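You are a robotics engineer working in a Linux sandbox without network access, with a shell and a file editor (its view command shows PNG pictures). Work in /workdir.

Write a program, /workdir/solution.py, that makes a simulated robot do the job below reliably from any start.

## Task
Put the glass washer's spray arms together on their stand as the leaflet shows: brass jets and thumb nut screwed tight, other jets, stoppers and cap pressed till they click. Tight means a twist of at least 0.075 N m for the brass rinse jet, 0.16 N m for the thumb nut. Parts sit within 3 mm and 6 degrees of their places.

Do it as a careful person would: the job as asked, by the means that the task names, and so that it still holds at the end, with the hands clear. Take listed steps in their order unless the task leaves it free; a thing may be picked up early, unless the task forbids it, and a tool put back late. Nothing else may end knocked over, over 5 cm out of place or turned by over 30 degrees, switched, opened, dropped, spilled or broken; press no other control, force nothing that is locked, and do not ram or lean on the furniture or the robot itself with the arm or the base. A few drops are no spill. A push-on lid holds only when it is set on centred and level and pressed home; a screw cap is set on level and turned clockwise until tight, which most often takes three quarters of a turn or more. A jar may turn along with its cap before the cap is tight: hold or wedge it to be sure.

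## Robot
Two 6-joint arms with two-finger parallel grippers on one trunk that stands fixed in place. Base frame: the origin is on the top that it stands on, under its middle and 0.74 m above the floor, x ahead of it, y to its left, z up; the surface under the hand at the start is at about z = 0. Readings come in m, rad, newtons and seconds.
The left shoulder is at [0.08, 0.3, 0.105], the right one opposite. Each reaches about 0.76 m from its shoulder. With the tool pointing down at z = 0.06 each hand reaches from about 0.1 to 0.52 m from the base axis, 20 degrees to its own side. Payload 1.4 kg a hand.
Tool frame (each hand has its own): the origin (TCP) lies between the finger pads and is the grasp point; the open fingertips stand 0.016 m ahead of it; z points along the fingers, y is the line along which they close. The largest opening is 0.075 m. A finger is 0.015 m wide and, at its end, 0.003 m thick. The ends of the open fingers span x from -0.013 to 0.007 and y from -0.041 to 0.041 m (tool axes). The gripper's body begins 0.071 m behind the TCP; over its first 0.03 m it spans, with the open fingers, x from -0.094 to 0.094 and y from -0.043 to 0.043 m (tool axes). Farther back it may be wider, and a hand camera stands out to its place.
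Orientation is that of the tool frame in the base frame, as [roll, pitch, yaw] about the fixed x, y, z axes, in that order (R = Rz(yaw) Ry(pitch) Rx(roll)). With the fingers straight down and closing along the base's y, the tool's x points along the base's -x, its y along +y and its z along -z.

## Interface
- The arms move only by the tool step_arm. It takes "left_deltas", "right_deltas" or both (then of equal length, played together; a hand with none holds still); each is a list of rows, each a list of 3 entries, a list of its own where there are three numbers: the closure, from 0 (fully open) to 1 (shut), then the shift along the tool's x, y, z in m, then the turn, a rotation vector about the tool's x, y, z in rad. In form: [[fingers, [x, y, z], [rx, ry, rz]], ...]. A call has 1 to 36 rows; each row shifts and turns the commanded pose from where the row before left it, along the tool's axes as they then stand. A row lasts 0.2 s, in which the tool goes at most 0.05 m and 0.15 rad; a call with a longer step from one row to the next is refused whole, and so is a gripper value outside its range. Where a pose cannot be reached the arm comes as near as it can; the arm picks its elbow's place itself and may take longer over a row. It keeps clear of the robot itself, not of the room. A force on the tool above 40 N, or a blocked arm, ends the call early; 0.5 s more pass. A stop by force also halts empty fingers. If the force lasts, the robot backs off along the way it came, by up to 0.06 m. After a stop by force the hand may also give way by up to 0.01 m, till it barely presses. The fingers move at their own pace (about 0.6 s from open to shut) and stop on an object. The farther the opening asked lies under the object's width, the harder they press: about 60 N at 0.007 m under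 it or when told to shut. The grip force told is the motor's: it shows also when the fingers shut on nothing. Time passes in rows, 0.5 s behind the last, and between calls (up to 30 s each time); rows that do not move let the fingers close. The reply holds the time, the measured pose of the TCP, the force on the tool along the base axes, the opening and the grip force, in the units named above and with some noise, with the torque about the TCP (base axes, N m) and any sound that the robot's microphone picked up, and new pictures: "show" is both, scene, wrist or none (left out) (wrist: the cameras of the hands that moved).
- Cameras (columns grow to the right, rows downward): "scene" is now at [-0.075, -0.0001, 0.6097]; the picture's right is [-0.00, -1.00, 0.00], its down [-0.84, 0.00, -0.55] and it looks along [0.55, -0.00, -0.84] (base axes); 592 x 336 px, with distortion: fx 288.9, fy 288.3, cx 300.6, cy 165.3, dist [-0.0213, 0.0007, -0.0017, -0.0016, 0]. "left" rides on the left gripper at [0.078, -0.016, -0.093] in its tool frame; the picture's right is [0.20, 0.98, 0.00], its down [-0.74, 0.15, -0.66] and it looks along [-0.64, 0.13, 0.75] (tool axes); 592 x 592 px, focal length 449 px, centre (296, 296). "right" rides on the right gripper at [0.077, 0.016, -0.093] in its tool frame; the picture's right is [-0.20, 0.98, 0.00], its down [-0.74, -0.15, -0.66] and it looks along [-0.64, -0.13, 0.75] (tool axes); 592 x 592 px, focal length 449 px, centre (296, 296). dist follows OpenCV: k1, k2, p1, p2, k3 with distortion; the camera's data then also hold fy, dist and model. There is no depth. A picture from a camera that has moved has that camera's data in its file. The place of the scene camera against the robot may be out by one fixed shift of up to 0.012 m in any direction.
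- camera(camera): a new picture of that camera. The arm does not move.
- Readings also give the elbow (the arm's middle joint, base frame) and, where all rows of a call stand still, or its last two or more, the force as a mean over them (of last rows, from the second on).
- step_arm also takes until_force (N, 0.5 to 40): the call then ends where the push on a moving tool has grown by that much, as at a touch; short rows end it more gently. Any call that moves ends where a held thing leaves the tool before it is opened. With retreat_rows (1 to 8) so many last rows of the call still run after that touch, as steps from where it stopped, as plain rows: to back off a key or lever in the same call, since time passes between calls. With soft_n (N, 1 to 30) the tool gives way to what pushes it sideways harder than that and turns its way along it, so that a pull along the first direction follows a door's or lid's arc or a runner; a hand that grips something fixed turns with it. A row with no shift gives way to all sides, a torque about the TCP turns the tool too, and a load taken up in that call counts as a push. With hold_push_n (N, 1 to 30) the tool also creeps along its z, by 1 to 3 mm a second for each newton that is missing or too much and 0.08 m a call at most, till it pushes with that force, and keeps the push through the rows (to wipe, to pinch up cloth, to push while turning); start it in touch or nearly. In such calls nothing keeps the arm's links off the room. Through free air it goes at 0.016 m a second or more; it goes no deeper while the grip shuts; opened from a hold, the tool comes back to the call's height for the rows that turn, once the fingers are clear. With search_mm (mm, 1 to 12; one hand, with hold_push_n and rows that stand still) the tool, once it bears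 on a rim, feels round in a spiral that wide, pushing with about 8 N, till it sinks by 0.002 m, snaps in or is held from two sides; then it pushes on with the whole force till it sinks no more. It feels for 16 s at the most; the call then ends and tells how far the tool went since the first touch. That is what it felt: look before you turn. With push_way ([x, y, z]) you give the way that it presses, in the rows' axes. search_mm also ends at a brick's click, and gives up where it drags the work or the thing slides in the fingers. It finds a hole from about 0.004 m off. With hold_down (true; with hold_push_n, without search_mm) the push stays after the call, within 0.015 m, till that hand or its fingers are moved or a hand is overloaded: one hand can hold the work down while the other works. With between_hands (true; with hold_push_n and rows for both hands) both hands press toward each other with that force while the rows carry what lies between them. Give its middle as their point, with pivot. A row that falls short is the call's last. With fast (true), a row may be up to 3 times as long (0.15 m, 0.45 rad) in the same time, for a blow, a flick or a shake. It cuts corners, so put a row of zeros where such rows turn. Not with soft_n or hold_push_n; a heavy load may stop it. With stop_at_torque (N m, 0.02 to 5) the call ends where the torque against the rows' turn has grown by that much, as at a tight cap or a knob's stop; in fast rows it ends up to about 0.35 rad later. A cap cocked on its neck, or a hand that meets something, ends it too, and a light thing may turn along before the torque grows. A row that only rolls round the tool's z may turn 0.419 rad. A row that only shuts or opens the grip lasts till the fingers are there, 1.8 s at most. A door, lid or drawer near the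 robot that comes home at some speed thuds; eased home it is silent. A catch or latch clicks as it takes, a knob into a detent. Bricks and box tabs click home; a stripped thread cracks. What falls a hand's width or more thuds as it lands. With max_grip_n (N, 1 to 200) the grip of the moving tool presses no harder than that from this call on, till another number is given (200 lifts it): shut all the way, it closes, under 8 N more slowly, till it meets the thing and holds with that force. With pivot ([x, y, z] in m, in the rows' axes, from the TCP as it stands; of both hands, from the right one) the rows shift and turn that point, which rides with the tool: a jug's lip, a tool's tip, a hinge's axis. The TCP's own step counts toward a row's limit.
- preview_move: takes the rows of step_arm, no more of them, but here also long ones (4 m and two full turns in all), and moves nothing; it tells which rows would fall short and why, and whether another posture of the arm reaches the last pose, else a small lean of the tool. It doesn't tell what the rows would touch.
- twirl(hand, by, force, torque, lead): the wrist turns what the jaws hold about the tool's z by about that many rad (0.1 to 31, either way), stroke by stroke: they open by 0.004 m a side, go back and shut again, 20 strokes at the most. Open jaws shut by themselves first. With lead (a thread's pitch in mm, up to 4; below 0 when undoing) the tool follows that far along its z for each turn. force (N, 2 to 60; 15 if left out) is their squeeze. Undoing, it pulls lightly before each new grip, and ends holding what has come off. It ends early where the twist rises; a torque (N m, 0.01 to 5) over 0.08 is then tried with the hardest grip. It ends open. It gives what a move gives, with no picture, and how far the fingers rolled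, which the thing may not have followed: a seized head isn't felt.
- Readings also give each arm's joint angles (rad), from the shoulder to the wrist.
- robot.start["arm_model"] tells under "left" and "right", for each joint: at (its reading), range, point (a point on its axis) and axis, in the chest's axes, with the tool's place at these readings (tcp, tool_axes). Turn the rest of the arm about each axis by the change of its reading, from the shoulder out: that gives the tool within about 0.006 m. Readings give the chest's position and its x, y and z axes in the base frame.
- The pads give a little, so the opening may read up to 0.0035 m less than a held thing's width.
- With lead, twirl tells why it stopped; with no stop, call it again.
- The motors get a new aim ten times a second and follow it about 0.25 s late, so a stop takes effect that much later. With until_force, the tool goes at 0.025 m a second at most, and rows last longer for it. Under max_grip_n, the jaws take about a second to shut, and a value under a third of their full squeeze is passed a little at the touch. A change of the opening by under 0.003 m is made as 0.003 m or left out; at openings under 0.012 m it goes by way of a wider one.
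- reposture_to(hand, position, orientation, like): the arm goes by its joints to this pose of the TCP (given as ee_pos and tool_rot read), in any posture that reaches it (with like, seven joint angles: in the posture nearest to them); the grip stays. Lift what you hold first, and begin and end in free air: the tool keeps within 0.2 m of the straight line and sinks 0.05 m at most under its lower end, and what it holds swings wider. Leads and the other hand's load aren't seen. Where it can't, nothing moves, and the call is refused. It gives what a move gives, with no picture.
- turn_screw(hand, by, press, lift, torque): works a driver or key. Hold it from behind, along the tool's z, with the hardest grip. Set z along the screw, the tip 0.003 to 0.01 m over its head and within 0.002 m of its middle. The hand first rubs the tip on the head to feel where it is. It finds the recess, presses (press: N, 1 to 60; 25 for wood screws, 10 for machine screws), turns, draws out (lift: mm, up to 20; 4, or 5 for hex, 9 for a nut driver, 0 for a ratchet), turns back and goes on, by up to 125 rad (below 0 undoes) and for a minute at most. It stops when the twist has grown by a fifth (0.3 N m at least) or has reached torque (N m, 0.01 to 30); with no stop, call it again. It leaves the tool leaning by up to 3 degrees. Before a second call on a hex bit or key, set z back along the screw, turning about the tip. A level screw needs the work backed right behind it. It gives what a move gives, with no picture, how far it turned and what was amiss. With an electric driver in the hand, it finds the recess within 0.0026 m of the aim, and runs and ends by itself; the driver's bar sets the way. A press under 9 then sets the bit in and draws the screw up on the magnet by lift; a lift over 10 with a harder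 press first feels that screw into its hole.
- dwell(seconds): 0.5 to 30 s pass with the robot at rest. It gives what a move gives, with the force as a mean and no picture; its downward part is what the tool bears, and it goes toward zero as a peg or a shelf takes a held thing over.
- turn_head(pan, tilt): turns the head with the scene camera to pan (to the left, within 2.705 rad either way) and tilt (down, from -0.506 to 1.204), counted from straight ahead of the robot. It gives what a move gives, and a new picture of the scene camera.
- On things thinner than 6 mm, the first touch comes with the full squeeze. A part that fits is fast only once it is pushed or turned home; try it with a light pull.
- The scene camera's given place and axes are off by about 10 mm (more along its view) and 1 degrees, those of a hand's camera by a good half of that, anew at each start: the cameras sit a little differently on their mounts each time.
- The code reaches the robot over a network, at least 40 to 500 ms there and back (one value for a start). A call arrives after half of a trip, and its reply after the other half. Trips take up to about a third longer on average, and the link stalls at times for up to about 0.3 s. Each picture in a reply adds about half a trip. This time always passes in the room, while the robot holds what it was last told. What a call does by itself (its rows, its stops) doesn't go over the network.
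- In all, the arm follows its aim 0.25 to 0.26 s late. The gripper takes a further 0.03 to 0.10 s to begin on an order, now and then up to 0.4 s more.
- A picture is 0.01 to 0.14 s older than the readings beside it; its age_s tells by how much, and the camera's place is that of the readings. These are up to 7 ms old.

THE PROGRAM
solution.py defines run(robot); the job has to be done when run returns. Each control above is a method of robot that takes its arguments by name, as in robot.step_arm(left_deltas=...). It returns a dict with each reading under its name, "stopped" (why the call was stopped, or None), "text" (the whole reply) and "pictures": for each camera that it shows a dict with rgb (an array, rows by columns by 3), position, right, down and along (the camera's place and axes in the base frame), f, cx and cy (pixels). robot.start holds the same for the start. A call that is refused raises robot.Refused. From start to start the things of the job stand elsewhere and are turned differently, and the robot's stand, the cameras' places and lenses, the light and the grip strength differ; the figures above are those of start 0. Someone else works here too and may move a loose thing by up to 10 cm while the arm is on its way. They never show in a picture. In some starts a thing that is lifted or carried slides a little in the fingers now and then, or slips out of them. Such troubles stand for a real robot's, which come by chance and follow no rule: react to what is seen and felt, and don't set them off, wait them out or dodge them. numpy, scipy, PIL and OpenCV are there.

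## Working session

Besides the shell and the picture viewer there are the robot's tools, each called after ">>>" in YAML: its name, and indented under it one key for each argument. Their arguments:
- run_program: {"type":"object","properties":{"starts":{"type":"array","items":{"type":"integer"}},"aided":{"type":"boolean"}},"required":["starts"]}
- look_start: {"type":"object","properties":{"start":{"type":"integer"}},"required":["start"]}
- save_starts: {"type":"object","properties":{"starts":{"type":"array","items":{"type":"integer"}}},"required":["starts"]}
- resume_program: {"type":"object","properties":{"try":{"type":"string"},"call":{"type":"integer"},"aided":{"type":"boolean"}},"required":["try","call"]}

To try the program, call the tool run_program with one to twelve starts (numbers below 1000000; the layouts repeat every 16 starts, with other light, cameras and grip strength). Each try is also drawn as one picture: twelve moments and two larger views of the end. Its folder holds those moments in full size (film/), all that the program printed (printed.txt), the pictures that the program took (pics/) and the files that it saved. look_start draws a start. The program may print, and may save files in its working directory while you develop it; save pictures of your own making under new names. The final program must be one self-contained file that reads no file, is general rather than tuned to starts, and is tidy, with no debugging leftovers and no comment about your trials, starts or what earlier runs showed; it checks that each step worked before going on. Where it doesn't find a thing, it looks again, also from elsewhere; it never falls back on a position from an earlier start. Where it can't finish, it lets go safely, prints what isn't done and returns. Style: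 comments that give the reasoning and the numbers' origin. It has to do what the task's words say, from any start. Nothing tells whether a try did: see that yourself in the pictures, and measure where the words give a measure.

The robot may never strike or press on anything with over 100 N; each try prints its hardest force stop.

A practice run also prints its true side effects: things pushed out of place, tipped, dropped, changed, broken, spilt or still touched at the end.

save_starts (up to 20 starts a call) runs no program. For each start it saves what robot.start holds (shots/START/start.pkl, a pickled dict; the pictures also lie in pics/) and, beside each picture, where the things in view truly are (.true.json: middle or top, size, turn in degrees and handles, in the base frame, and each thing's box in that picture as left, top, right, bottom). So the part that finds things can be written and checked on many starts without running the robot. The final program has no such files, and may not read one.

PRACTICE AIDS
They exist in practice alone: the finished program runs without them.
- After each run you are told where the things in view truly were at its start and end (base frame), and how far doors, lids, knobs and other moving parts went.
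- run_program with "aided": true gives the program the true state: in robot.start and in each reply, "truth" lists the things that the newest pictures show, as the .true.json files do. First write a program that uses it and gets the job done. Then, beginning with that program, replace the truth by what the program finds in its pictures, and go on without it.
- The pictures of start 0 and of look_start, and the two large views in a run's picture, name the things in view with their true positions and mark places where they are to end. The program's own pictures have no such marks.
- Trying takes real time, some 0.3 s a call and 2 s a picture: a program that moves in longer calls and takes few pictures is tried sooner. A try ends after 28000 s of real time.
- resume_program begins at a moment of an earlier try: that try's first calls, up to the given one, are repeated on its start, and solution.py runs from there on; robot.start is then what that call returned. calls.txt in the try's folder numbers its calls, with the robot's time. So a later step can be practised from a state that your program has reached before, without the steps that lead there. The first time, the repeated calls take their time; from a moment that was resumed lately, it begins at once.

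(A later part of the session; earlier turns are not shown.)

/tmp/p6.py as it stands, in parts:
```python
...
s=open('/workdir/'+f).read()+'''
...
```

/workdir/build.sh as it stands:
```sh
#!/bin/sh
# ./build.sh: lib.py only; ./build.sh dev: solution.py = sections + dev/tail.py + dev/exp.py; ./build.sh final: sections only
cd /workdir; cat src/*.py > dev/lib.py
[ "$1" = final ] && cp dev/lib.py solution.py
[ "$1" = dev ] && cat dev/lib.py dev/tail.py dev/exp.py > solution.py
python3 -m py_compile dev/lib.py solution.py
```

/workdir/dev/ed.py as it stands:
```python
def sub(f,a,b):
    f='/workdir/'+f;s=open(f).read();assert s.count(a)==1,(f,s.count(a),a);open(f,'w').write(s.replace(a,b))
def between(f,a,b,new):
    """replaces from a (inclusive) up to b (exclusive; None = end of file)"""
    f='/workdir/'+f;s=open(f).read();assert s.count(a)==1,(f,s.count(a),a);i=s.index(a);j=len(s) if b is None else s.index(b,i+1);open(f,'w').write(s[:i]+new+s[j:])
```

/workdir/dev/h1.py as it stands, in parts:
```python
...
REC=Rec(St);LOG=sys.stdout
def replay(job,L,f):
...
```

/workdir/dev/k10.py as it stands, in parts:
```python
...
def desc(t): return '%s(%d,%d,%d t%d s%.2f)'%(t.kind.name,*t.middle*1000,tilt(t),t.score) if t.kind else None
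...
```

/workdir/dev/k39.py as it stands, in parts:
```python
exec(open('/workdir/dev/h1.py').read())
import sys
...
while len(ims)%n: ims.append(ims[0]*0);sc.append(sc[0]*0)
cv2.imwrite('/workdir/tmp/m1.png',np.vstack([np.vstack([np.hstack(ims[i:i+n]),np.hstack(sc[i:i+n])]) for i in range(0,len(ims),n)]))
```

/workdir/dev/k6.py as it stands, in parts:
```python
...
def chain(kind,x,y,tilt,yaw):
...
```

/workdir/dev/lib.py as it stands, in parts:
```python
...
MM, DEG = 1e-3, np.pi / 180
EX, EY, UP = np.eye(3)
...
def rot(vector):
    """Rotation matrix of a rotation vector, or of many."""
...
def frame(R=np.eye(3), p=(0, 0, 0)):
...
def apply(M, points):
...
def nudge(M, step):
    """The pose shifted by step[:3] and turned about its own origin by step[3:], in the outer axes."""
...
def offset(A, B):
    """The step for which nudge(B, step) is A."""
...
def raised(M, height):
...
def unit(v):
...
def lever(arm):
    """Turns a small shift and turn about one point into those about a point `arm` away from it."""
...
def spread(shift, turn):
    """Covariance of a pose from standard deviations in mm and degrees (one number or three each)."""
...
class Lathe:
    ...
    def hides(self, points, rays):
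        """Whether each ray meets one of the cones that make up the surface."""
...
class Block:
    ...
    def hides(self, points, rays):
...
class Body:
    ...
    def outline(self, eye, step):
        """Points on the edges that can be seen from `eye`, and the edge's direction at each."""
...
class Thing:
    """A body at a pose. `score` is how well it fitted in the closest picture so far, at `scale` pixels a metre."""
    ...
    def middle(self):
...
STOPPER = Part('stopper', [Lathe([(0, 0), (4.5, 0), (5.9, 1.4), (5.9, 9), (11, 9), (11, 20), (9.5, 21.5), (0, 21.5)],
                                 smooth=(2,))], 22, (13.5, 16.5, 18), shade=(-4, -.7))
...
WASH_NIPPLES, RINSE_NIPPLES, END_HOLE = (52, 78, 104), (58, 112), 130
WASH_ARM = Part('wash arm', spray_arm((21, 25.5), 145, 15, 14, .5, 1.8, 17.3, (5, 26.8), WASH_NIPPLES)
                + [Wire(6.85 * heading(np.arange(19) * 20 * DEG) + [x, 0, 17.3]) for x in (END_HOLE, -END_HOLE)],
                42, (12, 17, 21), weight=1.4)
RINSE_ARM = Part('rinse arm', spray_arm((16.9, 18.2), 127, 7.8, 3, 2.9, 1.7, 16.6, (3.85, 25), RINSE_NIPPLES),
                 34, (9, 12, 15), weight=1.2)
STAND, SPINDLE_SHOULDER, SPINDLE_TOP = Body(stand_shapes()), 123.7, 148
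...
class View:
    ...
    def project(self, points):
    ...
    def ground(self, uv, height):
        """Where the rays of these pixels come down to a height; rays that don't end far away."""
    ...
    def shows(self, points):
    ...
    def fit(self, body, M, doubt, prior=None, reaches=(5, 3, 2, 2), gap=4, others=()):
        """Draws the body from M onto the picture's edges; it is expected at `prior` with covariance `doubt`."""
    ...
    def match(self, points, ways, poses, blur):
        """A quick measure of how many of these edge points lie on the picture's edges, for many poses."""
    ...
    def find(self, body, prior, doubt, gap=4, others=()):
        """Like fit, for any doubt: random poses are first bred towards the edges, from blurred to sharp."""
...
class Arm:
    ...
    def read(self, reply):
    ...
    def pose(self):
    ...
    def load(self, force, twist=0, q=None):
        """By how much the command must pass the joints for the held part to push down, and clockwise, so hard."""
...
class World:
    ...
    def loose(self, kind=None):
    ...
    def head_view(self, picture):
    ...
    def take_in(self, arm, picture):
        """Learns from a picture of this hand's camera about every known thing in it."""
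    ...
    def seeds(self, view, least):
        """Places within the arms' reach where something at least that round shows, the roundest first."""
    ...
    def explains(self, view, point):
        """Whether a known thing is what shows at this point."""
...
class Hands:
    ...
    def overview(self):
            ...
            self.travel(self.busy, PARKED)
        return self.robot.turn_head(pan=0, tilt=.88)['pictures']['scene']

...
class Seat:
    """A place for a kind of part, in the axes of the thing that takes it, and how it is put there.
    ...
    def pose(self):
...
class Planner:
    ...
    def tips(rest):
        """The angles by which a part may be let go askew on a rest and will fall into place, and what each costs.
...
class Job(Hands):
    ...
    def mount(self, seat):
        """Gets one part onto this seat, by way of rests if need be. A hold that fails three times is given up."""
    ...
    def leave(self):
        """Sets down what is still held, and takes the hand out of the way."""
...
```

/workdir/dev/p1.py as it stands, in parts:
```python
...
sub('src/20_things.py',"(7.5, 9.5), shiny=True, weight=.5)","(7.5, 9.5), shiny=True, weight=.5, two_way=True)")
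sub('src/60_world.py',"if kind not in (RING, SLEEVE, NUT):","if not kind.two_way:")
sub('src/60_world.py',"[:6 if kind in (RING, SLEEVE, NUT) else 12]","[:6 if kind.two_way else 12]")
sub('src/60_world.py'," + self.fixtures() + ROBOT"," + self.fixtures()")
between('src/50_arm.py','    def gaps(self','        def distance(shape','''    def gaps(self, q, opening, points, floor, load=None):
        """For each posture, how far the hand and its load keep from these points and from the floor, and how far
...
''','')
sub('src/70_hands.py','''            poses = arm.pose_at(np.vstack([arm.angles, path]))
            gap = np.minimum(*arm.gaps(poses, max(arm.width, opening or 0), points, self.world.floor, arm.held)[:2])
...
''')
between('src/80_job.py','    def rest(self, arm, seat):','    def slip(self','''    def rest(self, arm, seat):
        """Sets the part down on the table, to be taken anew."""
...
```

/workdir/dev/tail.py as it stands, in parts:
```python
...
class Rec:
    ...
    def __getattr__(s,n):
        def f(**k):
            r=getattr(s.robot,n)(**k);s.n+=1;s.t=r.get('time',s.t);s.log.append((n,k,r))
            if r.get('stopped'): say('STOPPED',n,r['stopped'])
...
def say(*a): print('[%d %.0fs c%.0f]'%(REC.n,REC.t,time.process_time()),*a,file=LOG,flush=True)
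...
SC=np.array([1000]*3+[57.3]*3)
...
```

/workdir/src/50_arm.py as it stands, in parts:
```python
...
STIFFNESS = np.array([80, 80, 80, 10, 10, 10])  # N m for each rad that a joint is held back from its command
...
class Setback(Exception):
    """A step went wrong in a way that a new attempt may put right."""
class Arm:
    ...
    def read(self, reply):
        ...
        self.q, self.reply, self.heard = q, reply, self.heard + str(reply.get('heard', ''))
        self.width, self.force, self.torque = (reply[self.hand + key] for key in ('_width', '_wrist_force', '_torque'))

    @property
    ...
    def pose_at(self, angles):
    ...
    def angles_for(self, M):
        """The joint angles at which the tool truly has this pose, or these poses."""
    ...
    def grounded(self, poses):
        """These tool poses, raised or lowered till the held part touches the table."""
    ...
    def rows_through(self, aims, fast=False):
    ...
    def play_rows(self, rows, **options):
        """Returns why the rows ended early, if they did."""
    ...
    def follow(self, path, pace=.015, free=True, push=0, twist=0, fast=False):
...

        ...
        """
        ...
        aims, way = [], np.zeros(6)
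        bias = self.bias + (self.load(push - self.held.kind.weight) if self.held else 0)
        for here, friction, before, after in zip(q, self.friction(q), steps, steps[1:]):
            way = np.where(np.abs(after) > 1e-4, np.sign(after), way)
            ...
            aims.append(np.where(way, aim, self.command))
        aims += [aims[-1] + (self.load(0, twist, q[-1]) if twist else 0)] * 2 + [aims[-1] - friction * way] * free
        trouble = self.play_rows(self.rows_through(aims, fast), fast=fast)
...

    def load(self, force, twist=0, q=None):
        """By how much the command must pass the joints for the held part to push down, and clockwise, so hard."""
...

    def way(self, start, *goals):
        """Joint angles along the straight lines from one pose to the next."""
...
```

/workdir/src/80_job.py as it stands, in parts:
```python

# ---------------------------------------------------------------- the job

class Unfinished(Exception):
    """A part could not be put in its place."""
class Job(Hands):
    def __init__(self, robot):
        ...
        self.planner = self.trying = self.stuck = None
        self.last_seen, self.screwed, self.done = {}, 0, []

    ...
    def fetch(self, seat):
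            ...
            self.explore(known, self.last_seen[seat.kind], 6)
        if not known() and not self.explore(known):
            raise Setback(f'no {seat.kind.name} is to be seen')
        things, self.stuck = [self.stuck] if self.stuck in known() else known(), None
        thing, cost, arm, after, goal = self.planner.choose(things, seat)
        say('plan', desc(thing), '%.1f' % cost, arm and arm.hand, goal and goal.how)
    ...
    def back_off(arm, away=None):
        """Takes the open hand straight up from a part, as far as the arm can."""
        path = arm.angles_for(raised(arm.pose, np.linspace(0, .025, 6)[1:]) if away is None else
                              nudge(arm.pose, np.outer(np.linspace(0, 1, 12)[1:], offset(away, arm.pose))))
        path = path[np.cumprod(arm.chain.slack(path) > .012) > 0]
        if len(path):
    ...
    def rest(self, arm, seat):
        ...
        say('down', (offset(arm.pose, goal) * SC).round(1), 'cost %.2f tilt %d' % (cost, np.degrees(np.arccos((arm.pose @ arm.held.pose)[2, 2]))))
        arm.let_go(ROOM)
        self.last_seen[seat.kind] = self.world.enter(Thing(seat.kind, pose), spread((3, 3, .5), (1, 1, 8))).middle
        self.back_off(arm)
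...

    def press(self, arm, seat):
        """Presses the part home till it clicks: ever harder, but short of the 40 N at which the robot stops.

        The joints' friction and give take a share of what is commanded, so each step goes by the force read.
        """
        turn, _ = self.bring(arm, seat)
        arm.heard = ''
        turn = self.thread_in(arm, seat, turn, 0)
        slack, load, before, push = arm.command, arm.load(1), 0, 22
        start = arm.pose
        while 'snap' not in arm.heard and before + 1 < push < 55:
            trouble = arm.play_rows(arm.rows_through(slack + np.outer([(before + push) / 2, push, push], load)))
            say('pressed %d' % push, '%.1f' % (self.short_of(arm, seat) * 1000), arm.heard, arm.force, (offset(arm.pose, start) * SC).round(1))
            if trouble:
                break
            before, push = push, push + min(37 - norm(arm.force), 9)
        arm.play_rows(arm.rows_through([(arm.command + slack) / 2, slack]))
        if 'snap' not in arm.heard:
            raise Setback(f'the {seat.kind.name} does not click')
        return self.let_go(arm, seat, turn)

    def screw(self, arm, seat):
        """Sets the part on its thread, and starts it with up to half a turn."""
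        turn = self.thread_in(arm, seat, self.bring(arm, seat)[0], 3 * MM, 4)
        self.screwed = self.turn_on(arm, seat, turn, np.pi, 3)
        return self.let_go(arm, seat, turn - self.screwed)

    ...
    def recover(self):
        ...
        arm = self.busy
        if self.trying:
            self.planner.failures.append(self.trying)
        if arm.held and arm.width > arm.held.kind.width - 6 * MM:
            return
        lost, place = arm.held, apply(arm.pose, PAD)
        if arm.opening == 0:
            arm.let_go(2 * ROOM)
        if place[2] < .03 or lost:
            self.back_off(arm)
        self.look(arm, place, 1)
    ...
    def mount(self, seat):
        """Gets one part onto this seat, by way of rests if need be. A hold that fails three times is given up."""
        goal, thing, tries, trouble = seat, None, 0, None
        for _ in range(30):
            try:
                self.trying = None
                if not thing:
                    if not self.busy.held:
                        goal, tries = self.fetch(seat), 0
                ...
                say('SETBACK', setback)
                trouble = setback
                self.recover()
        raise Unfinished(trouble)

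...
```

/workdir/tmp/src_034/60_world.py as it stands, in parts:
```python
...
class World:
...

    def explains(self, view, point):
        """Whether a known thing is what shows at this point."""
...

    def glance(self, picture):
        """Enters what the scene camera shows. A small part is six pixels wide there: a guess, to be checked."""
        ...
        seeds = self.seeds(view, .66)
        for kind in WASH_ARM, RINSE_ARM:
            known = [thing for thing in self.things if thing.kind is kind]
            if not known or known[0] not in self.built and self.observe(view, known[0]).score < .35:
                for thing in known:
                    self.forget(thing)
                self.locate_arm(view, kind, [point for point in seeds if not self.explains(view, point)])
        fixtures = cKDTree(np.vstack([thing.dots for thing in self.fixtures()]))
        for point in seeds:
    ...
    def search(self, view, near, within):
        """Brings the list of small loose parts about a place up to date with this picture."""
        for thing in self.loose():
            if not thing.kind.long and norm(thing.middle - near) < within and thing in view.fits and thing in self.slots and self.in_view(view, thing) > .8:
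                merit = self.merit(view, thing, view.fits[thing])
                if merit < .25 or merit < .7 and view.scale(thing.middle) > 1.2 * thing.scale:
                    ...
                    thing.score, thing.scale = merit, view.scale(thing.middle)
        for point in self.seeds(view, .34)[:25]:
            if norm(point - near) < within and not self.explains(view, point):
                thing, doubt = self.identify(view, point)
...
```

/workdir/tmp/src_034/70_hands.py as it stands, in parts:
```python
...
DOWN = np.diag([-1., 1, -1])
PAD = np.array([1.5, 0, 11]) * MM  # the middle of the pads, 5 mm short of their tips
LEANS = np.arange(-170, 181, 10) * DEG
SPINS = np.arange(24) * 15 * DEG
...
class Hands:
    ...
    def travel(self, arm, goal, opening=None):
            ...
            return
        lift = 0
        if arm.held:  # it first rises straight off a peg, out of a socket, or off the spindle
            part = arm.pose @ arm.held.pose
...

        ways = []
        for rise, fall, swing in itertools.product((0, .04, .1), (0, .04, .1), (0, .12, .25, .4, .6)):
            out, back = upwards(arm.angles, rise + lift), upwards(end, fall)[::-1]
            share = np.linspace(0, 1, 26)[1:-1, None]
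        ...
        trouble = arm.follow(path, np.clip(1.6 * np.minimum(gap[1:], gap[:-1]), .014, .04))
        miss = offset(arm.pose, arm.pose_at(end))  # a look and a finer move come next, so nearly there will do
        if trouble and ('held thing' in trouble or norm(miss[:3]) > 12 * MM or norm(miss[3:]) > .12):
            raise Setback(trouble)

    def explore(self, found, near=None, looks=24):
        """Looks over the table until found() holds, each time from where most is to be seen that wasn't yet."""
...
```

```bash
cd /workdir; cat dev/h1.py; cat src/30_vision.py
```

```text
import sys,pickle,os;os.makedirs('/workdir/tmp/fk',exist_ok=True);os.chdir('/workdir/tmp/fk')
exec(compile(open('/workdir/dev/lib.py').read()+open('/workdir/dev/tail.py').read(),'lib','exec'))
class St: 
    start=None;Refused=Exception
REC=Rec(St);LOG=sys.stdout
def replay(job,L,f):
    for i,(n,kw,r) in enumerate(L):
        if n=='step_arm':
            for a in job.arms:
                if a.hand+'_deltas' in kw: a.read(r)
        elif n=='camera':
            a=[a for a in job.arms if a.hand==kw['camera']][0];p=r['pictures'][a.hand];a.q=a.chain.joints(camera_pose(p)@inv(a.told_mount));f(i,a,p)
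# ---------------------------------------------------------------- finding a body in a picture

def sample(image, uv):
    """The image at sub-pixel places; zero outside it."""
    flat = uv.reshape(-1, 2).astype(np.float32)
    padded = np.vstack([flat, np.zeros((-len(flat) % 1024 + 1024, 2), np.float32)]).reshape(-1, 1024, 2)
    values = cv2.remap(image, padded, None, cv2.INTER_LINEAR).reshape((-1,) + image.shape[2:])
    return values[:len(flat)].reshape(uv.shape[:-1] + image.shape[2:])


def edge_weight(contrast):
    """0 to 1. Grain and soft shadows change the brightness by under 3 % a pixel, true edges by over 10 %."""
    return contrast ** 2 / (contrast ** 2 + .045 ** 2)


def agreement(field, normals):
    """From 1 where the edge field runs as the normals say to -1 where it crosses them."""
    u, v = np.moveaxis(normals, -1, 0)
    return field[..., 0] * (u * u - v * v) + field[..., 1] * 2 * u * v


def camera_pose(picture):
    axes = np.array([picture['right'], picture['down'], picture['along']]).T
    return frame(rot(turn_of(axes)), picture['position'])


class Fit:
    """Where a body was found.

    info and pull are the normal equations of the edges alone about `pose`. `shown` tells for each point of the
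    outline how well an edge showed there, and `normals` are the outline's normals, pointing outwards.
    """

    def __init__(self, pose, info=np.zeros((6, 6)), pull=np.zeros(6), shown=np.zeros(0), normals=np.zeros((0, 2))):
        self.pose, self.info, self.pull = pose, info, pull
        facing = normals @ heading(np.arange(16) * np.pi / 8)[:, :2].T
        both, one = facing ** 4, np.maximum(facing, 0) ** 4
        # The share of the outline that showed: in all, of what runs in the worst direction, and on the worst side.
        # What is mistaken for a piece of a straight edge is poor all round, and for a corner, isn't closed.
        self.score = shown.sum() / (len(shown) + 4)
        self.all_round = (shown @ both / (both.sum(0) + 2)).min()
        self.closed = ((shown @ one + .8 * self.score) / (one.sum(0) + 2)).min()


class View:
    """One picture, its camera's pose, and which of its pixels are free of the hand."""

    def __init__(self, picture):
        self.rgb, self.f, self.pose = picture['rgb'], picture['f'], camera_pose(picture)
        self.centre = np.array([picture['cx'], picture['cy']]) - .5
        if 'dist' in picture:
            lens = [np.array([[self.f, 0, self.centre[0]], [0, fy, self.centre[1]], [0, 0, 1]])
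                    for fy in (picture['fy'], self.f)]
            self.rgb = cv2.undistort(self.rgb, lens[0], np.array(picture['dist'], float), None, lens[1])
        self.smooth = cv2.GaussianBlur(self.rgb.astype(np.float32), (0, 0), .8)
        self.free = np.pad(np.ones(np.subtract(self.rgb.shape[:2], 6), np.float32), 3)
        self.fields, self.furniture = {}, None

    @property
    def eye(self):
        return self.pose[:3, 3]

    def project(self, points):
        local = (points - self.eye) @ self.pose[:3, :3]
        return self.centre + self.f * local[..., :2] / np.maximum(local[..., 2:], MM)

    def scale(self, points):
        """Pixels per metre at these points."""
        return self.f / np.maximum((points - self.eye) @ self.pose[:3, 2], MM)

    def ground(self, uv, height):
        """Where the rays of these pixels come down to a height; rays that don't end far away."""
        rays = np.concatenate([(uv - self.centre) / self.f, np.ones_like(uv[..., :1])], -1) @ self.pose[:3, :3].T
        return self.eye + rays * ((height - self.eye[2]) / np.minimum(rays[..., 2], -1e-3))[..., None]

    def shows(self, points):
        return sample(self.free, self.project(points)) > .99

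    def colours(self):
        """Hue and shade of each pixel, as Part gives them. White is the brightest of what is nearly grey."""
        logs = np.log(self.smooth + 3)
        grey = logs[self.free > 0][::17]
        grey = grey[np.ptp(grey, axis=1) <= max(.35, np.percentile(np.ptp(grey, axis=1), 10))]
        logs = logs - np.median(grey[grey[:, 1] >= np.percentile(grey[:, 1], 75)], 0)
        return logs @ np.array([[1, 0, 0], [-1, -1, 1], [0, 1, 0]], np.float32)

    def silhouette(self, things, grow=0):
        mask = np.zeros(self.free.shape, np.uint8)
        for thing in things:
            for shape in thing.kind.shapes:
                corners = apply(thing.pose, shape.corners)
                corners = self.project(corners[(corners - self.eye) @ self.pose[:3, 2] > 10 * MM])
                if len(corners):
                    cv2.fillConvexPoly(mask, cv2.convexHull(corners.round().astype(np.int32)), 1)
        return cv2.dilate(mask, np.ones((2 * grow + 1,) * 2, np.uint8)) > 0

    def field(self, blur):
        """The direction of the edges as (cos, sin) of twice their normal's angle, scaled by their weight."""
        if blur not in self.fields:
            if blur:
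                self.fields[blur] = cv2.GaussianBlur(self.field(0), (0, 0), blur) * np.hypot(1, blur / 1.5)
            else:
                gx, gy = (cv2.Sobel(self.smooth, cv2.CV_32F, *d) / 8 for d in ((1, 0), (0, 1)))
                double = np.dstack([(gx * gx - gy * gy).sum(2), (2 * gx * gy).sum(2)])
                power = norm(double, axis=2) + 1e-6
                weight = edge_weight(np.sqrt(power) / (self.smooth.mean(2) + 25))
                self.fields[0] = double * (weight * self.free / power)[..., None]
        return self.fields[blur]

    def edges(self, body, M, gap, others):
        """Points about `gap` pixels apart on the edges that neither the hand nor other things hide."""
        step = gap * norm(apply(M, body.middle) - self.eye) / self.f
        points, ways = body.outline(apply(inv(M), self.eye), step)
        placed = apply(M, points)
        seen = self.shows(placed)
        for other in others:
            seen[seen] = ~other.hides(placed[seen], self.eye)
        return points[seen], ways[seen]

    def draw(self, points, ways, M):
        """Where a body's edge points lie in the room and in the picture, and their normals in the picture."""
        placed = apply(M, points)
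        uv = self.project(placed)
        return placed, uv, unit(self.project(apply(M, points + ways * 1e-4)) - uv)[..., ::-1] * [-1, 1]

    def trace(self, thing):
        """The pixels of a thing's edges."""
        return self.project(apply(thing.pose, self.edges(thing.kind, thing.pose, 1.5, ())[0]))

    def seek(self, uv, normals, reach):
        """How many pixels along each normal the nearest clear edge lies, and that edge's weight."""
        steps = np.arange(-reach - 2, reach + 2.1, .5)
        line = uv[:, None] + steps[:, None] * normals[:, None]
        side = (normals[:, ::-1] * [1.5, -1.5])[:, None]
        profile = sum(sample(self.smooth, line + k * side) for k in (-1, 0, 1)) / 3
        slope = norm(profile[:, 2:] - profile[:, :-2], axis=2)
        before, here, after = slope[:, :-2], slope[:, 1:-1], slope[:, 2:]
        free = cv2.erode(sample(self.free, line), np.ones((1, 7), np.uint8))[:, 2:-2] > .99
        contrast = here / (profile.mean(2)[:, 2:-2] + 25)
        weight = edge_weight(contrast) * ((here >= before) & (here > after) & free)
        place = steps[2:-2] + .25 * np.clip((before - after) / np.minimum(before - 2 * here + after, -1e-9), -1, 1)
        best = np.arange(len(uv)), (weight * contrast ** .25 * np.exp(-(steps[2:-2] / reach) ** 2)).argmax(1)
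        found = sample(self.field(0), uv + place[best][:, None] * normals)
        return place[best], weight[best] * np.clip(agreement(unit(found), normals), 0, 1) ** 2

    def rates(self, points, normals, M):
        """Pixels that each point moves along its normal per shift and turn of the body."""
        local = (points - self.eye) @ self.pose[:3, :3]
        g = np.c_[normals, -(normals * local[:, :2]).sum(1) / local[:, 2]] * self.f / local[:, 2:]
        g = g @ self.pose[:3, :3].T
        return np.c_[g, np.cross(points - M[:3, 3], g)]

    def fit(self, body, M, doubt, prior=None, reaches=(5, 3, 2, 2), gap=4, others=()):
        """Draws the body from M onto the picture's edges; it is expected at `prior` with covariance `doubt`."""
        prior, hold = M if prior is None else prior, inv(doubt)
        for reach in reaches:
            points, uv, normals = self.draw(*self.edges(body, M, gap, others), M)
            if len(points) < 8:
                return Fit(M)
            miss, weight = self.seek(uv, normals, reach)
            J, astray, step = self.rates(points, normals, M), offset(M, prior), np.zeros(6)
            for width in reach / np.arange(1, 5):
                # Neighbouring points share their errors, so a long outline counts as no more than 60 of them.
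                w = weight / (1 + ((miss - J @ step) / width) ** 2) ** 2 * min(1, 60 / len(points))
                info = J.T @ (J * w[:, None])
                step = np.linalg.solve(info + hold, J.T @ (w * miss) - hold @ astray)
            M, miss = nudge(M, step), miss - J @ step
        shown = weight ** (.5 if body.ribs else 1) * np.exp(-.5 * (miss / np.hypot(1, body.ribs * self.scale(points))) ** 2)
        outwards = np.sign(((uv - self.project(apply(M, body.middle))) * normals).sum(1, keepdims=True))
        return Fit(M, info, J.T @ (w * miss), shown, normals * outwards)

    def sharp_edges(self):
        """The weight of the edges that a blur flattens, which it doesn't do to shading and highlights."""
        fine, coarse = (np.sqrt(sum(cv2.Sobel(image, cv2.CV_32F, *d) ** 2 for d in ((1, 0), (0, 1))).sum(2)) / 8
                        for image in (self.smooth, cv2.GaussianBlur(self.smooth, (0, 0), 2.5)))
        return edge_weight(1.5 * np.maximum(fine - coarse, 0) / (self.smooth.mean(2) + 25)) * self.free

    def strays(self, thing):
        """The length of the edges inside a thing's outline that it doesn't explain, over that of its own."""
        own, inside = self.trace(thing), np.argwhere(self.silhouette([thing]))[::3, ::-1]
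        if not len(own) or not len(inside):
            return 1
        inside = inside[cKDTree(own).query(inside)[0] > 2.5 + 2 * thing.kind.ribs * self.scale(thing.middle)]
        return (self.sharp_edges[inside[:, 1], inside[:, 0]] ** 2).sum() / (1.5 * len(own))

    def match(self, points, ways, poses, blur):
        """A quick measure of how many of these edge points lie on the picture's edges, for many poses."""
        _, uv, normals = self.draw(points, ways, poses)
        return agreement(sample(self.field(blur), uv), normals).sum(-1)

    def cover(self, points, ways, poses, slack):
        """Like match, but a point counts once if any edge of its direction lies within `slack` pixels of it."""
        if ('cover', slack) not in self.fields:
            planes = np.maximum(self.field(0) @ heading(np.arange(8) * np.pi / 4)[:, :2].T.astype(np.float32), 0) ** 3
            planes /= (self.field(0) ** 2).sum(2, keepdims=True) + .01
            disc = cv2.getStructuringElement(cv2.MORPH_ELLIPSE, (2 * slack + 1,) * 2)
            self.fields['cover', slack] = cv2.blur(cv2.dilate(planes, disc), (3, 3))
        _, uv, normals = self.draw(points, ways, poses)
        u, v = np.moveaxis(np.clip(uv + .5, 0, np.subtract(self.free.shape[::-1], 1)).astype(int), -1, 0)
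        plane = np.round(np.arctan2(normals[..., 1], normals[..., 0]) * 8 / np.pi).astype(int) % 8
        return self.fields['cover', slack][v, u, plane].sum(-1)

    def find(self, body, prior, doubt, gap=4, others=()):
        """Like fit, for any doubt: random poses are first bred towards the edges, from blurred to sharp."""
        points, ways = self.edges(body, prior, gap, others)
        if len(points) < 8:
            return Fit(prior)
        points, ways = points[::1 + len(points) // 120], ways[::1 + len(points) // 120]
        J = self.rates(*self.draw(points, ways, prior)[::2], prior)
        mean, cover, hold, rng = np.zeros(6), doubt, inv(doubt), np.random.default_rng(0)
        for _ in range(5):
            blur = np.sqrt(((J @ cover) * J).sum(1).mean()) / 3
            if blur < .8:
                break
            steps = rng.multivariate_normal(mean, 1.5 * cover, int(np.clip(200 * blur, 200, 1500)), method='eigh')
            merit = self.match(points, ways, nudge(prior, steps), min(round(blur), 6))
            best = steps[np.argsort(((steps @ hold) * steps).sum(1) / 10 - merit)[:len(steps) // 100 + 10]]
            mean, cover = best[:6].mean(0), np.cov(best.T) + .02 * cover
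        return self.fit(body, nudge(prior, mean), doubt, prior, gap=gap, others=others)
```

```bash
cd /workdir; cat > dev/k40.py <<'E'
exec(open('/workdir/dev/h1.py').read())
import glob
S,L=pickle.load(open('/workdir/runs/035_start106/log.pkl','rb'))
job=load(sorted(glob.glob('/workdir/runs/035_start106/ck_*_ring.pkl'),key=lambda f:int(f.split('ck_')[1].split('_')[0]))[1]);n0=REC.n;w=job.world;print(n0,[desc(t) for t in w.loose()])
def cands(view,kind,hubs,slack):
    turns, doubt = rot(np.outer(np.arange(0, 180, 2) * DEG, UP)), spread((4, 4, 8), (3, 3, 2))
    points, ways = kind.outline(.5 * UP, 6 * MM)
    poses = np.array([frame(turns, view.ground(view.project(hub), height + .02) - .02 * UP) for hub in hubs for height in (.006, .017)]).reshape(-1, 4, 4)
    if slack: fits=[view.find(kind,M,doubt,4) for M in poses[np.argsort(-view.match(points, ways, poses, slack))[:3]]]
    else: fits = [view.fit(kind, M, doubt, reaches=(3, 2, 2), gap=2) for M in poses[np.argsort(-view.match(points, ways, poses, 0))[:8]]]
    return ' | '.join('%.2f/%.2f %s %d'%(f.score,f.all_round,(f.pose[:3,3]*1000).round(),np.degrees(np.arctan2(f.pose[1,0],f.pose[0,0]))) for f in sorted(fits,key=lambda f:-f.score)[:3])
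for i,(n,k,r) in enumerate(L[:345]):
    if n=='turn_head':
        v=w.head_view(r['pictures']['scene']);seeds=w.seeds(v,.66);print(i+1,len(seeds),cands(v,RINSE_ARM,[p for p in seeds if not w.explains(v,p)],0));last=v
cv2.imwrite('/workdir/tmp/m1.png',cv2.resize(last.rgb[100:260,90:330,::-1],None,fx=4,fy=4,interpolation=cv2.INTER_CUBIC))
def f(i,a,p):
    v=w.take_in(a,p);t0=time.time()
    if v.shows(np.array([.256,.204,.03])):
        hubs=[p for p in w.seeds(v,.34)[:25] if not w.explains(v,p)];print(n0+i+1,a.hand,len(hubs),hubs and cands(v,RINSE_ARM,hubs,3),'%.1fs'%(time.time()-t0),flush=True)
    else:
        hubs=[p for p in w.seeds(v,.34)[:25] if not w.explains(v,p)];print(n0+i+1,'  none',len(hubs),hubs and cands(v,RINSE_ARM,hubs,3)[:40],flush=True)
replay(job,L[n0:339],f)
E
./build.sh; timeout 280 python3 dev/k40.py
```

```text
286 ['brass jet(300,-391,17 t0 s0.76)', 'red cap(256,-475,16 t0 s0.00)', 'brass jet(328,-464,17 t0 s0.78)', 'brass jet(307,-352,16 t0 s0.00)', 'ring(171,288,4 t0 s0.00)', 'brass jet(394,-332,16 t0 s0.50)', 'thumb nut(258,199,19 t8 s0.30)']
3 27 0.23/0.12 [335. 353.   8.] 164 | 0.23/0.12 [328. 347.  18.] 166 | 0.22/0.12 [328. 347.  18.] 164
18 27 0.23/0.11 [335. 353.   8.] 164 | 0.23/0.12 [328. 347.  18.] 164 | 0.23/0.11 [328. 347.  18.] 166
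46 20 0.22/0.17 [300. 218.   6.] 156 | 0.22/0.16 [293. 215.  17.] 156 | 0.22/0.14 [301. 218.   7.] 159
288 12 0.14/0.11 [ 210. -297.    6.] 34 | 0.14/0.11 [ 211. -297.    7.] 32 | 0.14/0.10 [ 205. -292.   17.] 34
342 12 0.14/0.11 [ 210. -297.    6.] 34 | 0.14/0.11 [ 205. -292.   18.] 32 | 0.14/0.10 [ 205. -292.   17.] 34
290   none 4 0.15/0.11 [ 218. -366.    3.] 109 | 0.15
292   none 0 []
294 right 21 0.45/0.25 [262. 208.  11.] 136 | 0.44/0.22 [262. 208.  11.] 135 | 0.25/0.02 [232. 211.  15.] 137 2.0s
296 right 8 0.49/0.30 [262. 212.  10.] 137 | 0.47/0.30 [263. 213.   8.] 136 | 0.45/0.27 [264. 213.   8.] 135 0.4s
298 right 16 0.12/0.06 [337. 130.  27.] 158 | 0.12/0.05 [339. 129.  26.] 156 | 0.10/0.07 [336. 130.  28.] 160 1.5s
300   none 6 0.24/0.12 [ 304. -234.    5.] 90 | 0.20/
302   none 6 0.11/0.06 [ 472. -557.   15.] 65 | 0.10/
304   none 6 0.12/0.03 [ 179. -458.   26.] 87 | 0.10/
307   none 10 0.15/0.00 [440. 401.  -0.] 179 | 0.12/0.
309 left 17 0.36/0.01 [211. 409.  16.] 0 | 0.35/0.00 [209. 410.  18.] 0 | 0.17/0.11 [240. 239.  25.] 143 1.4s
311   none 4 0.12/0.01 [484. 173.  13.] 93 | 0.12/0.0
313   none 7 0.06/0.03 [  65. -187.   19.] 169 | 0.04
315   none 10 0.26/0.06 [301. -51.   9.] 89 | 0.25/0.0
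318   none 12 0.16/0.03 [ 555. -587.   17.] 88 | 0.15/
320   none 1 0.22/0.09 [ 631. -245.   44.] 94 | 0.19/
322   none 6 0.20/0.10 [ 304. -182.    6.] 90 | 0.18/
324   none 6 0.08/0.05 [ 174. -458.   11.] 133 | 0.08
326   none 3 0.07/0.02 [ 296. -561.    6.] 158 | 0.05
328   none 4 0.21/0.07 [357. -68.   7.] 90 | 0.17/0.0
331   none 11 0.24/0.09 [175. 396.   9.] 89 | 0.24/0.0
333   none 7 0.30/0.09 [536. 467.  12.] 0 | 0.27/0.12
335 left 18 0.24/0.04 [237. 234.  18.] 146 | 0.22/0.04 [238. 225.   6.] 145 | 0.22/0.01 [243. 222.   9.] 147 1.7s
337   none 7 0.11/0.09 [483. 173.   9.] 177 | 0.10/0.
339   none 7 0.23/0.07 [501. 474.   1.] 179 | 0.19/0.
```

View /workdir/tmp/m1.png

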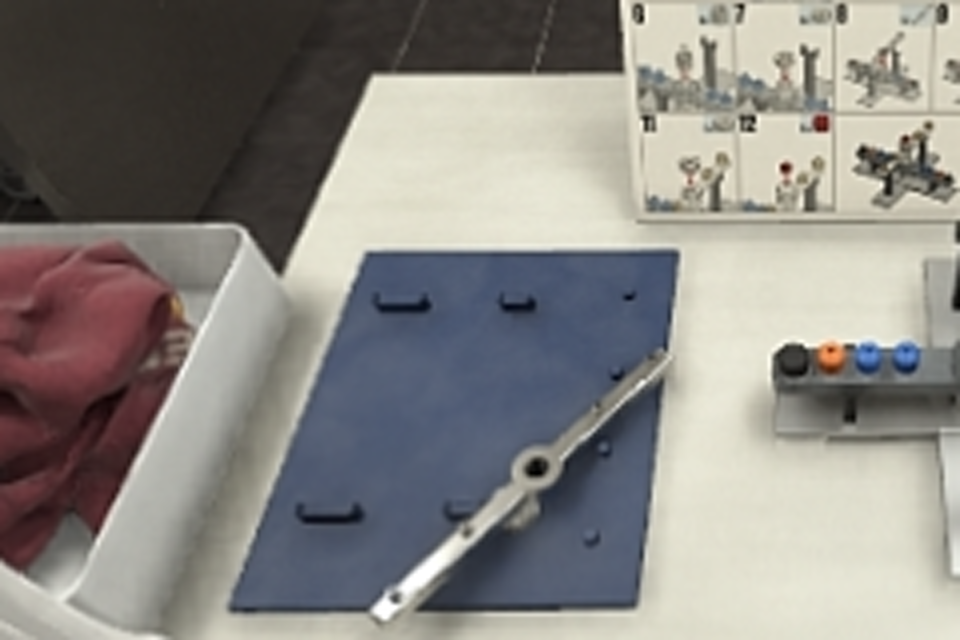

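```bash
cd /workdir; cat > /tmp/e.py <<'E'
exec(open('dev/ed.py').read())
f='src/60_world.py'
between(f,'    def explains(self, view, point):','    def glance(self, picture):','''    def explains(self, view, point, but=()):
        """Whether a known thing is what shows at this point."""
        beyond, on_foot = view.ground(view.project(point), np.array([[-.01], [.011]]))
        return any(norm(np.cross(thing.middle - point, unit(point - view.eye))) < .012
                   or thing.hides(on_foot if thing is self.stand else beyond, view.eye)[0]
                   for thing in self.in_front(view, point, .01) if thing not in (*self.boards, *but))

    def locate_arm(self, view, kind, seeds, least):
        """Tries a spray arm in all directions about each round place, which may have been taken for a small part."""
        guesses = [thing for thing in self.loose() if thing.kind is kind or not thing.kind.long]
        hubs = [point for point in seeds if not self.explains(view, point, guesses)]
        if not hubs or any(thing and thing.kind is kind for thing in self.built + [arm.held for arm in self.arms]):
            return
        turns, doubt = rot(np.outer(np.arange(0, 180, 2) * DEG, UP)), spread((4, 4, 8), (3, 3, 2))
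        points, ways = kind.outline(.5 * UP, 6 * MM)
        poses = np.array([frame(turns, view.ground(view.project(hub), height + .02) - .02 * UP)
                          for hub in hubs for height in (.006, .017)]).reshape(-1, 4, 4)  # lying, or in its cradles
        far = view.owner is self.head
        fits = [view.fit(kind, M, doubt, reaches=(3, 2, 2), gap=2) if far else view.find(kind, M, doubt)
                for M in poses[np.argsort(-view.match(points, ways, poses, 0 if far else 3))[:8 if far else 3]]]
        best = max(fits, key=lambda fit: fit.score)
        if best.score > least and best.all_round > .15:
            thing = Thing(kind, best.pose)
            for other in guesses:
                if other.kind is kind or norm(other.middle - thing.middle) < .012:
                    self.forget(other)
            view.fits[thing] = self.observe(view, self.enter(thing, doubt))
            thing.score = best.score

''')
between(f,'''        for kind in WASH_ARM, RINSE_ARM:
            known = [thing for thing in self.things if thing.kind is kind]''','        fixtures = cKDTree(','''        for kind in WASH_ARM, RINSE_ARM:
            score = max((self.observe(view, thing).score for thing in self.loose(kind)), default=0)
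            if score < .35:
                self.locate_arm(view, kind, seeds, max(.3, score + .08))
''')
sub(f,'''        for point in self.seeds(view, .34)[:25]:
''','''        seeds = self.seeds(view, .34)[:25]
        for kind in WASH_ARM, RINSE_ARM:
            if not self.loose(kind):
                self.locate_arm(view, kind, seeds, .42)
        for point in seeds:
''')
sub(f,'''            if not thing.kind.long and norm(thing.middle - near) < within and thing in view.fits and thing in self.slots and self.in_view(view, thing) > .8:
''','''            checked = not thing.kind.long and thing in view.fits and thing in self.slots
            if checked and norm(thing.middle - near) < within and self.in_view(view, thing) > .8:
''')
sub(f,'Brings the list of small loose parts about a place','Brings the list of loose parts about a place')

f='src/50_arm.py'
between(f,'    def load(self, force, twist=0, q=None):','    def way(self, start','''    def load(self, point, q, force, twist=0):
        """By how much the command must pass the joints for a point of the tool to push down, and clockwise, so hard."""
        rates = lever(self.pose_at(q)[:3, :3] @ point) @ self.chain.rates(q)[1]
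        return -(force * rates[2] + twist * rates[5]) / STIFFNESS

    def clicks(self, point, *pushes):
        """Pushes down with a point of the tool, with each of these forces till there is a click, and eases off."""
        slack, load = self.command, self.load(point, self.q, 1)
        for before, push in zip((0, *pushes), pushes):
            if 'snap' in self.heard:
                break
            if self.play_rows(self.rows_through(slack + np.outer([(before + push) / 2, push, push], load))):
                return 'snap' in self.heard
            say('pressed', push, self.heard, self.reply[self.hand + '_wrist_force'])
        self.play_rows(self.rows_through([(self.command + slack) / 2, slack]))
        return 'snap' in self.heard

    def upwards(self, q, height):
        """Joint angles from these straight up by this height, or as far as the arm can."""
        path = self.angles_for(raised(self.pose_at(q), np.linspace(0, height, int(height / .008) + 1)))
        return np.vstack([q, path[np.cumprod(self.chain.slack(path) > .015) > 0][1:]])

''')
sub(f,"        bias = self.bias + (self.load(push - self.held.kind.weight) if self.held else 0)\n",
"        point, weight = (self.held.pose[:3, 3], self.held.kind.weight) if self.held else (np.zeros(3), 0)\n        bias = self.bias + self.load(point, self.q, push - weight)\n")
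sub(f,"aims += [aims[-1] + (self.load(0, twist, q[-1]) if twist else 0)] * 2 +","aims += [aims[-1] + self.load(point, q[-1], 0, twist)] * 2 +")
sub(f,"        self.width, self.force, self.torque = (reply[self.hand + key] for key in ('_width', '_wrist_force', '_torque'))\n","        self.width, self.torque = reply[self.hand + '_width'], reply[self.hand + '_torque']\n")

f='src/70_hands.py'
between(f,'        lift = 0\n','        ways = []\n','''        if arm.held:  # a part is well off its peg, its socket or the spindle before it goes sideways
            part = arm.pose @ arm.held.pose
            arm.go(arm.upwards(arm.angles, max(.025, self.on_spindle(part) * ((SPINDLE_TOP + 14) * MM - part[2, 3]))))
        points = self.world.obstacles(arm.pose_at(np.linspace(arm.angles, end, 9))[:, :3, 3], detail=0)
''')
sub(f,"out, back = upwards(arm.angles, rise + lift), upwards(end, fall)[::-1]","out, back = arm.upwards(arm.angles, rise), arm.upwards(end, fall)[::-1]")
between(f,"        miss = offset(arm.pose, arm.pose_at(end))","    def explore(",'''        miss = offset(arm.pose, arm.pose_at(end))  # a look and a finer move come next, so nearly there will do
        if 'held thing' in (trouble or '') or (trouble or arm.held) and (norm(miss[:3]) > .015 or norm(miss[3:]) > .12):
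            raise Setback(trouble or 'the hand is caught')

''')
sub(f,"PAD = np.array([1.5, 0, 11]) * MM  # the middle of the pads, 5 mm short of their tips\n","PAD = np.array([1.5, 0, 11]) * MM  # the middle of the pads, 5 mm short of their tips\n")

f='src/80_job.py'
between(f,'    def press(self, arm, seat):','    def screw(self, arm, seat):','''    def press(self, arm, seat):
        """Presses the part home till it clicks, with up to the 30 N that a push fit may need, plus friction.

        The wash arm tips by 4 degrees under a push on its end, which cocks a stopper that is held. So what doesn't
        click between the fingers is let go, and pressed with their shut tips.
        """
        turn, _ = self.bring(arm, seat)
        arm.heard = ''
        turn = self.thread_in(arm, seat, turn, 0)
        if not arm.clicks(arm.held.pose[:3, 3], 22):
            thing, R = Thing(seat.kind, raised(seat.pose, CLICK)), arm.pose[:3, :3]
            arm.let_go(.8 * ROOM)
            self.stuck = self.world.enter(thing, spread((.7, .7, 2), 2))
            tip = PAD + np.array([np.clip(-30 * R[2, 0], -5.5, 5.5), 0, 5]) * MM  # their lowest edge, if they lean
            top = apply(thing.pose, seat.kind.height * UP)
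            arm.move(frame(R, top + 5 * MM * UP - R @ tip))
            arm.grip(0)
            arm.settle(top + 3 * MM * UP, tip, 1.5 * MM, 1.5 * MM)
            arm.move(frame(R, top - R @ tip), pace=.005, free=False)
            say('tips down', (offset(arm.pose, frame(R, top - R @ tip)) * SC).round(1))
            if not arm.clicks(tip, 27, 32, 37):
                raise Setback(f'the {seat.kind.name} does not click')
            self.world.forget(thing)
        return self.let_go(arm, seat, turn)

''')
sub(f,"class Unfinished(Exception):","CLICK = 1.2 * MM  # how far a push fit sinks as it clicks\n\n\nclass Unfinished(Exception):")
sub(f,"# ---------------------------------------------------------------- the job\n\n","# ---------------------------------------------------------------- the job\n\n")
between(f,'''        path = arm.angles_for(raised(arm.pose, np.linspace(0, .025, 6)[1:]) if away is None else''','''        path = path[np.cumprod''','''        away = raised(arm.pose, .025) if away is None else away
        path = arm.angles_for(nudge(arm.pose, np.outer(np.linspace(0, 1, 12)[1:], offset(away, arm.pose))))
''')
sub(f,'''        arm.let_go(ROOM)
        self.last_seen[seat.kind] = self.world.enter(''','''        if (arm.pose - arm.grounded(arm.pose))[2, 3] > 6 * MM:
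            raise Setback(f'something is under the {seat.kind.name}')
        arm.let_go(ROOM)
        self.last_seen[seat.kind] = self.world.enter(''')
sub(f,'''        if not known() and not self.explore(known):
            raise Setback(f'no {seat.kind.name} is to be seen')
''','''        if not known() and not self.explore(known):
            self.searches += 1
            raise (Setback if self.searches < 3 else Unfinished)(f'no {seat.kind.name} is to be seen')
''')
sub(f,"self.last_seen, self.screwed, self.done = {}, 0, []","self.last_seen, self.screwed, self.searches, self.done = {}, 0, 0, []")
between(f,"        goal, thing, tries, trouble = seat, None, 0, None\n","                if not thing:\n",'''        goal, thing, tries, trouble, self.searches = seat, None, 0, None, 0
        for _ in range(30):
            try:
                if trouble:
                    self.recover()
                self.trying = trouble = None
''')
sub(f,'''                trouble = setback
                self.recover()
        raise Unfinished(trouble)''','''                trouble = setback
        raise Unfinished(trouble or f'no hold on the {seat.kind.name} will do')''')
sub(f,'''        if self.trying:
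            self.planner.failures.append(self.trying)
''','''        self.planner.failures += [self.trying] * bool(self.trying)
        self.trying = None
''')
sub(f,'''        if arm.opening == 0:
            arm.let_go(2 * ROOM)
        if place[2] < .03 or lost:
''','''        shut = arm.opening == 0
        if shut:
            arm.let_go(2 * ROOM)
        if place[2] < .03 or shut:
''')
E
python3 /tmp/e.py; ./build.sh; grep -n "\.force\|\.load(" src/*.py; sed -n '/def recover/,/def rest_for/p' src/80_job.py
```

```text
src/50_arm.py:175:        bias = self.bias + self.load(point, self.q, push - weight)
src/50_arm.py:180:        aims += [aims[-1] + self.load(point, q[-1], 0, twist)] * 2 + [aims[-1] - friction * way] * free
src/50_arm.py:198:        slack, load = self.command, self.load(point, self.q, 1)
    def recover(self):
        """Keeps a part that is still held. An empty hand opens, backs off and looks what has become of its part."""
        arm = self.busy
        self.planner.failures += [self.trying] * bool(self.trying)
        self.trying = None
        if arm.held and arm.width > arm.held.kind.width - 6 * MM:
            return
        lost, place = arm.held, apply(arm.pose, PAD)
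        shut = arm.opening == 0
        if shut:
            arm.let_go(2 * ROOM)
        if place[2] < .03 or shut:
            self.back_off(arm)
        self.look(arm, place, 1)
        if lost:
            self.last_seen[lost.kind] = place * [1, 1, 0]
            self.survey()

    def mount(self, seat):
        """Gets one part onto this seat, by way of rests if need be. A hold that fails three times is given up."""
        goal, thing, tries, trouble, self.searches = seat, None, 0, None, 0
        for _ in range(30):
            try:
                if trouble:
                    self.recover()
                self.trying = trouble = None
                if not thing:
                    if not self.busy.held:
                        goal, tries = self.fetch(seat), 0
                    tries += 1
                    if tries > 3:
                        goal = self.rest_for(self.busy)
                    thing = getattr(self, goal.how)(self.busy, goal)
                if thing and seat.how == 'screw':
                    self.tighten(thing, seat)
                if thing:
                    self.done.append(seat.kind)
                    save(self, seat.kind.name)
                    return thing
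            except (Setback, self.robot.Refused) as setback:
                say('SETBACK', setback)
                trouble = setback
        raise Unfinished(trouble or f'no hold on the {seat.kind.name} will do')

    def rest_for(self, arm):
```

```bash
cd /workdir; cat > /tmp/e.py <<'E'
exec(open('dev/ed.py').read())
sub('src/50_arm.py',"np.cumprod(self.chain.slack(path) > .015)","np.cumprod(self.chain.slack(path) > .03)")
sub('src/60_world.py','''        guesses = [thing for thing in self.loose() if thing.kind is kind or not thing.kind.long]
        hubs = [point for point in seeds if not self.explains(view, point, guesses)]
        if not hubs or any(thing and thing.kind is kind for thing in self.built + [arm.held for arm in self.arms]):
            return
''','''        if any(thing and thing.kind is kind for thing in self.built + [arm.held for arm in self.arms]):
            return
        guesses = [thing for thing in self.loose() if thing.kind is kind or not thing.kind.long]
        hubs = [point for point in seeds if not self.explains(view, point, guesses)]
        if not hubs:
            return
''')
E
python3 /tmp/e.py; ./build.sh; cat > dev/k41.py <<'E'
exec(open('/workdir/dev/h1.py').read())
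import glob
runs=sorted(glob.glob('/workdir/runs/03[245]_start*'))[int(sys.argv[1])::2]
for run in runs:
    S,L=pickle.load(open(run+'/log.pkl','rb'));f=sorted(glob.glob(run+'/ck_*_ring.pkl'),key=lambda f:int(f.split('ck_')[1].split('_')[0]))[0]
    job=load(f);w=job.world;n0=REC.n;old=[desc(t) for t in w.loose() if t.kind.long]
    for t in w.loose(): w.forget(t)
    pics=[r['pictures']['scene'] for n,k,r in L[:n0] if n=='turn_head'];t0=time.time();w.glance(pics[-1])
    print(run[-12:],old,[desc(t) for t in w.loose() if t.kind.long],'%.0fs'%(time.time()-t0),flush=True)
    if run.endswith('106'):
        job=load(run+'/ck_286_ring.pkl');w=job.world;w.glance(L[287][2]['pictures']['scene']);print('   later',[desc(t) for t in w.loose()])
        job=load(run+'/ck_286_ring.pkl');w=job.world
        def f(i,a,p):
            v=w.take_in(a,p);w.search(v,a.pose[:3,3],1);print('   hand',287+i,[desc(t) for t in w.loose() if t.middle[1]>0])
        replay(job,L[286:296],f)
E
(timeout 250 python3 dev/k41.py 0 > /tmp/o0 2>&1 & timeout 250 python3 dev/k41.py 1 > /tmp/o1 2>&1; wait); cat /tmp/o0 /tmp/o1
```

```text
s/032_start3 ['wash arm(328,335,26 t0 s0.50)', 'rinse arm(278,207,18 t2 s0.44)'] ['wash arm(328,335,26 t1 s0.46)', 'rinse arm(278,207,19 t1 s0.50)'] 6s
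s/032_start6 ['wash arm(315,343,27 t0 s0.55)', 'rinse arm(314,256,26 t1 s0.34)'] ['wash arm(315,344,26 t1 s0.59)', 'rinse arm(321,254,20 t1 s0.39)'] 5s
034_start101 ['wash arm(361,280,23 t0 s0.48)', 'rinse arm(257,166,19 t0 s0.38)'] ['wash arm(360,279,26 t0 s0.46)', 'rinse arm(256,166,21 t0 s0.45)'] 3s
/034_start97 ['wash arm(311,346,29 t0 s0.44)', 'rinse arm(317,257,22 t1 s0.32)'] ['wash arm(312,347,27 t0 s0.45)', 'rinse arm(318,258,20 t1 s0.39)'] 5s
035_start103 ['wash arm(318,343,31 t0 s0.51)', 'rinse arm(318,252,29 t0 s0.34)'] ['wash arm(320,344,28 t1 s0.56)', 'rinse arm(317,251,32 t1 s0.39)'] 4s
035_start106 ['wash arm(324,342,31 t0 s0.51)', 'rinse arm(256,204,28 t4 s0.31)'] ['wash arm(327,345,26 t1 s0.51)', 'rinse arm(260,206,21 t1 s0.37)'] 4s
   later ['brass jet(300,-391,17 t0 s0.76)', 'red cap(256,-475,16 t0 s0.00)', 'brass jet(328,-464,17 t0 s0.78)', 'brass jet(307,-352,16 t0 s0.00)', 'ring(171,288,4 t0 s0.00)', 'brass jet(394,-332,16 t0 s0.50)', 'rinse arm(259,206,21 t0 s0.37)']
   hand 290 ['ring(171,288,4 t0 s0.00)', 'thumb nut(258,199,19 t8 s0.30)']
   hand 292 ['ring(171,288,4 t0 s0.00)', 'thumb nut(258,199,19 t8 s0.30)']
   hand 294 ['rinse arm(260,207,24 t2 s0.44)']
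   hand 296 ['rinse arm(261,207,24 t2 s0.44)']
s/032_start4 ['wash arm(315,347,26 t0 s0.44)', 'rinse arm(316,255,21 t2 s0.31)'] ['wash arm(314,346,28 t0 s0.43)', 'rinse arm(317,257,21 t0 s0.37)'] 5s
s/032_start8 ['wash arm(335,298,15 t2 s0.54)', 'rinse arm(324,198,29 t1 s0.35)'] ['wash arm(335,299,15 t2 s0.38)', 'rinse arm(330,203,21 t1 s0.39)'] 5s
034_start102 ['wash arm(300,351,26 t1 s0.54)', 'rinse arm(307,263,21 t2 s0.35)'] ['wash arm(301,351,26 t1 s0.57)', 'rinse arm(308,262,20 t1 s0.38)'] 4s
/034_start98 ['wash arm(345,356,16 t2 s0.46)', 'rinse arm(337,259,21 t0 s0.31)'] ['wash arm(346,358,18 t1 s0.35)', 'rinse arm(337,260,20 t0 s0.38)'] 3s
035_start105 ['wash arm(322,342,32 t1 s0.49)', 'rinse arm(258,205,18 t1 s0.36)'] ['wash arm(325,345,27 t0 s0.48)', 'rinse arm(258,205,18 t1 s0.39)'] 3s
035_start107 ['wash arm(324,339,27 t0 s0.42)', 'rinse arm(242,178,21 t1 s0.32)'] ['wash arm(324,339,27 t0 s0.41)', 'rinse arm(243,179,20 t0 s0.39)'] 4s
```

```bash
cd /workdir; python3 - <<'E'
exec(open('dev/ed.py').read())
sub('src/60_world.py',"""            if score < .35:
                self.locate_arm(view, kind, seeds, max(.3, score + .08))
""","""            if score < .28:
                self.locate_arm(view, kind, seeds, .3)
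""")
sub('dev/tail.py',"            r=getattr(s.robot,n)(**k);","            if s.t>3600: raise RuntimeError('dev time cap')\n            r=getattr(s.robot,n)(**k);")
E
cat > dev/exp.py <<'E'
def experiment(robot):
    job=load('/workdir/runs/035_start107/ck_187_orange_jet.pkl');w=job.world
    wash=[t for t in w.built if t.kind is WASH_ARM][0]
    for end in -1,1: job.mount(Seat(STOPPER,'press',wash,(end*END_HOLE,0,8.5),9,9))
    job.leave()
E
./build.sh dev
```

```text
(no output)
```

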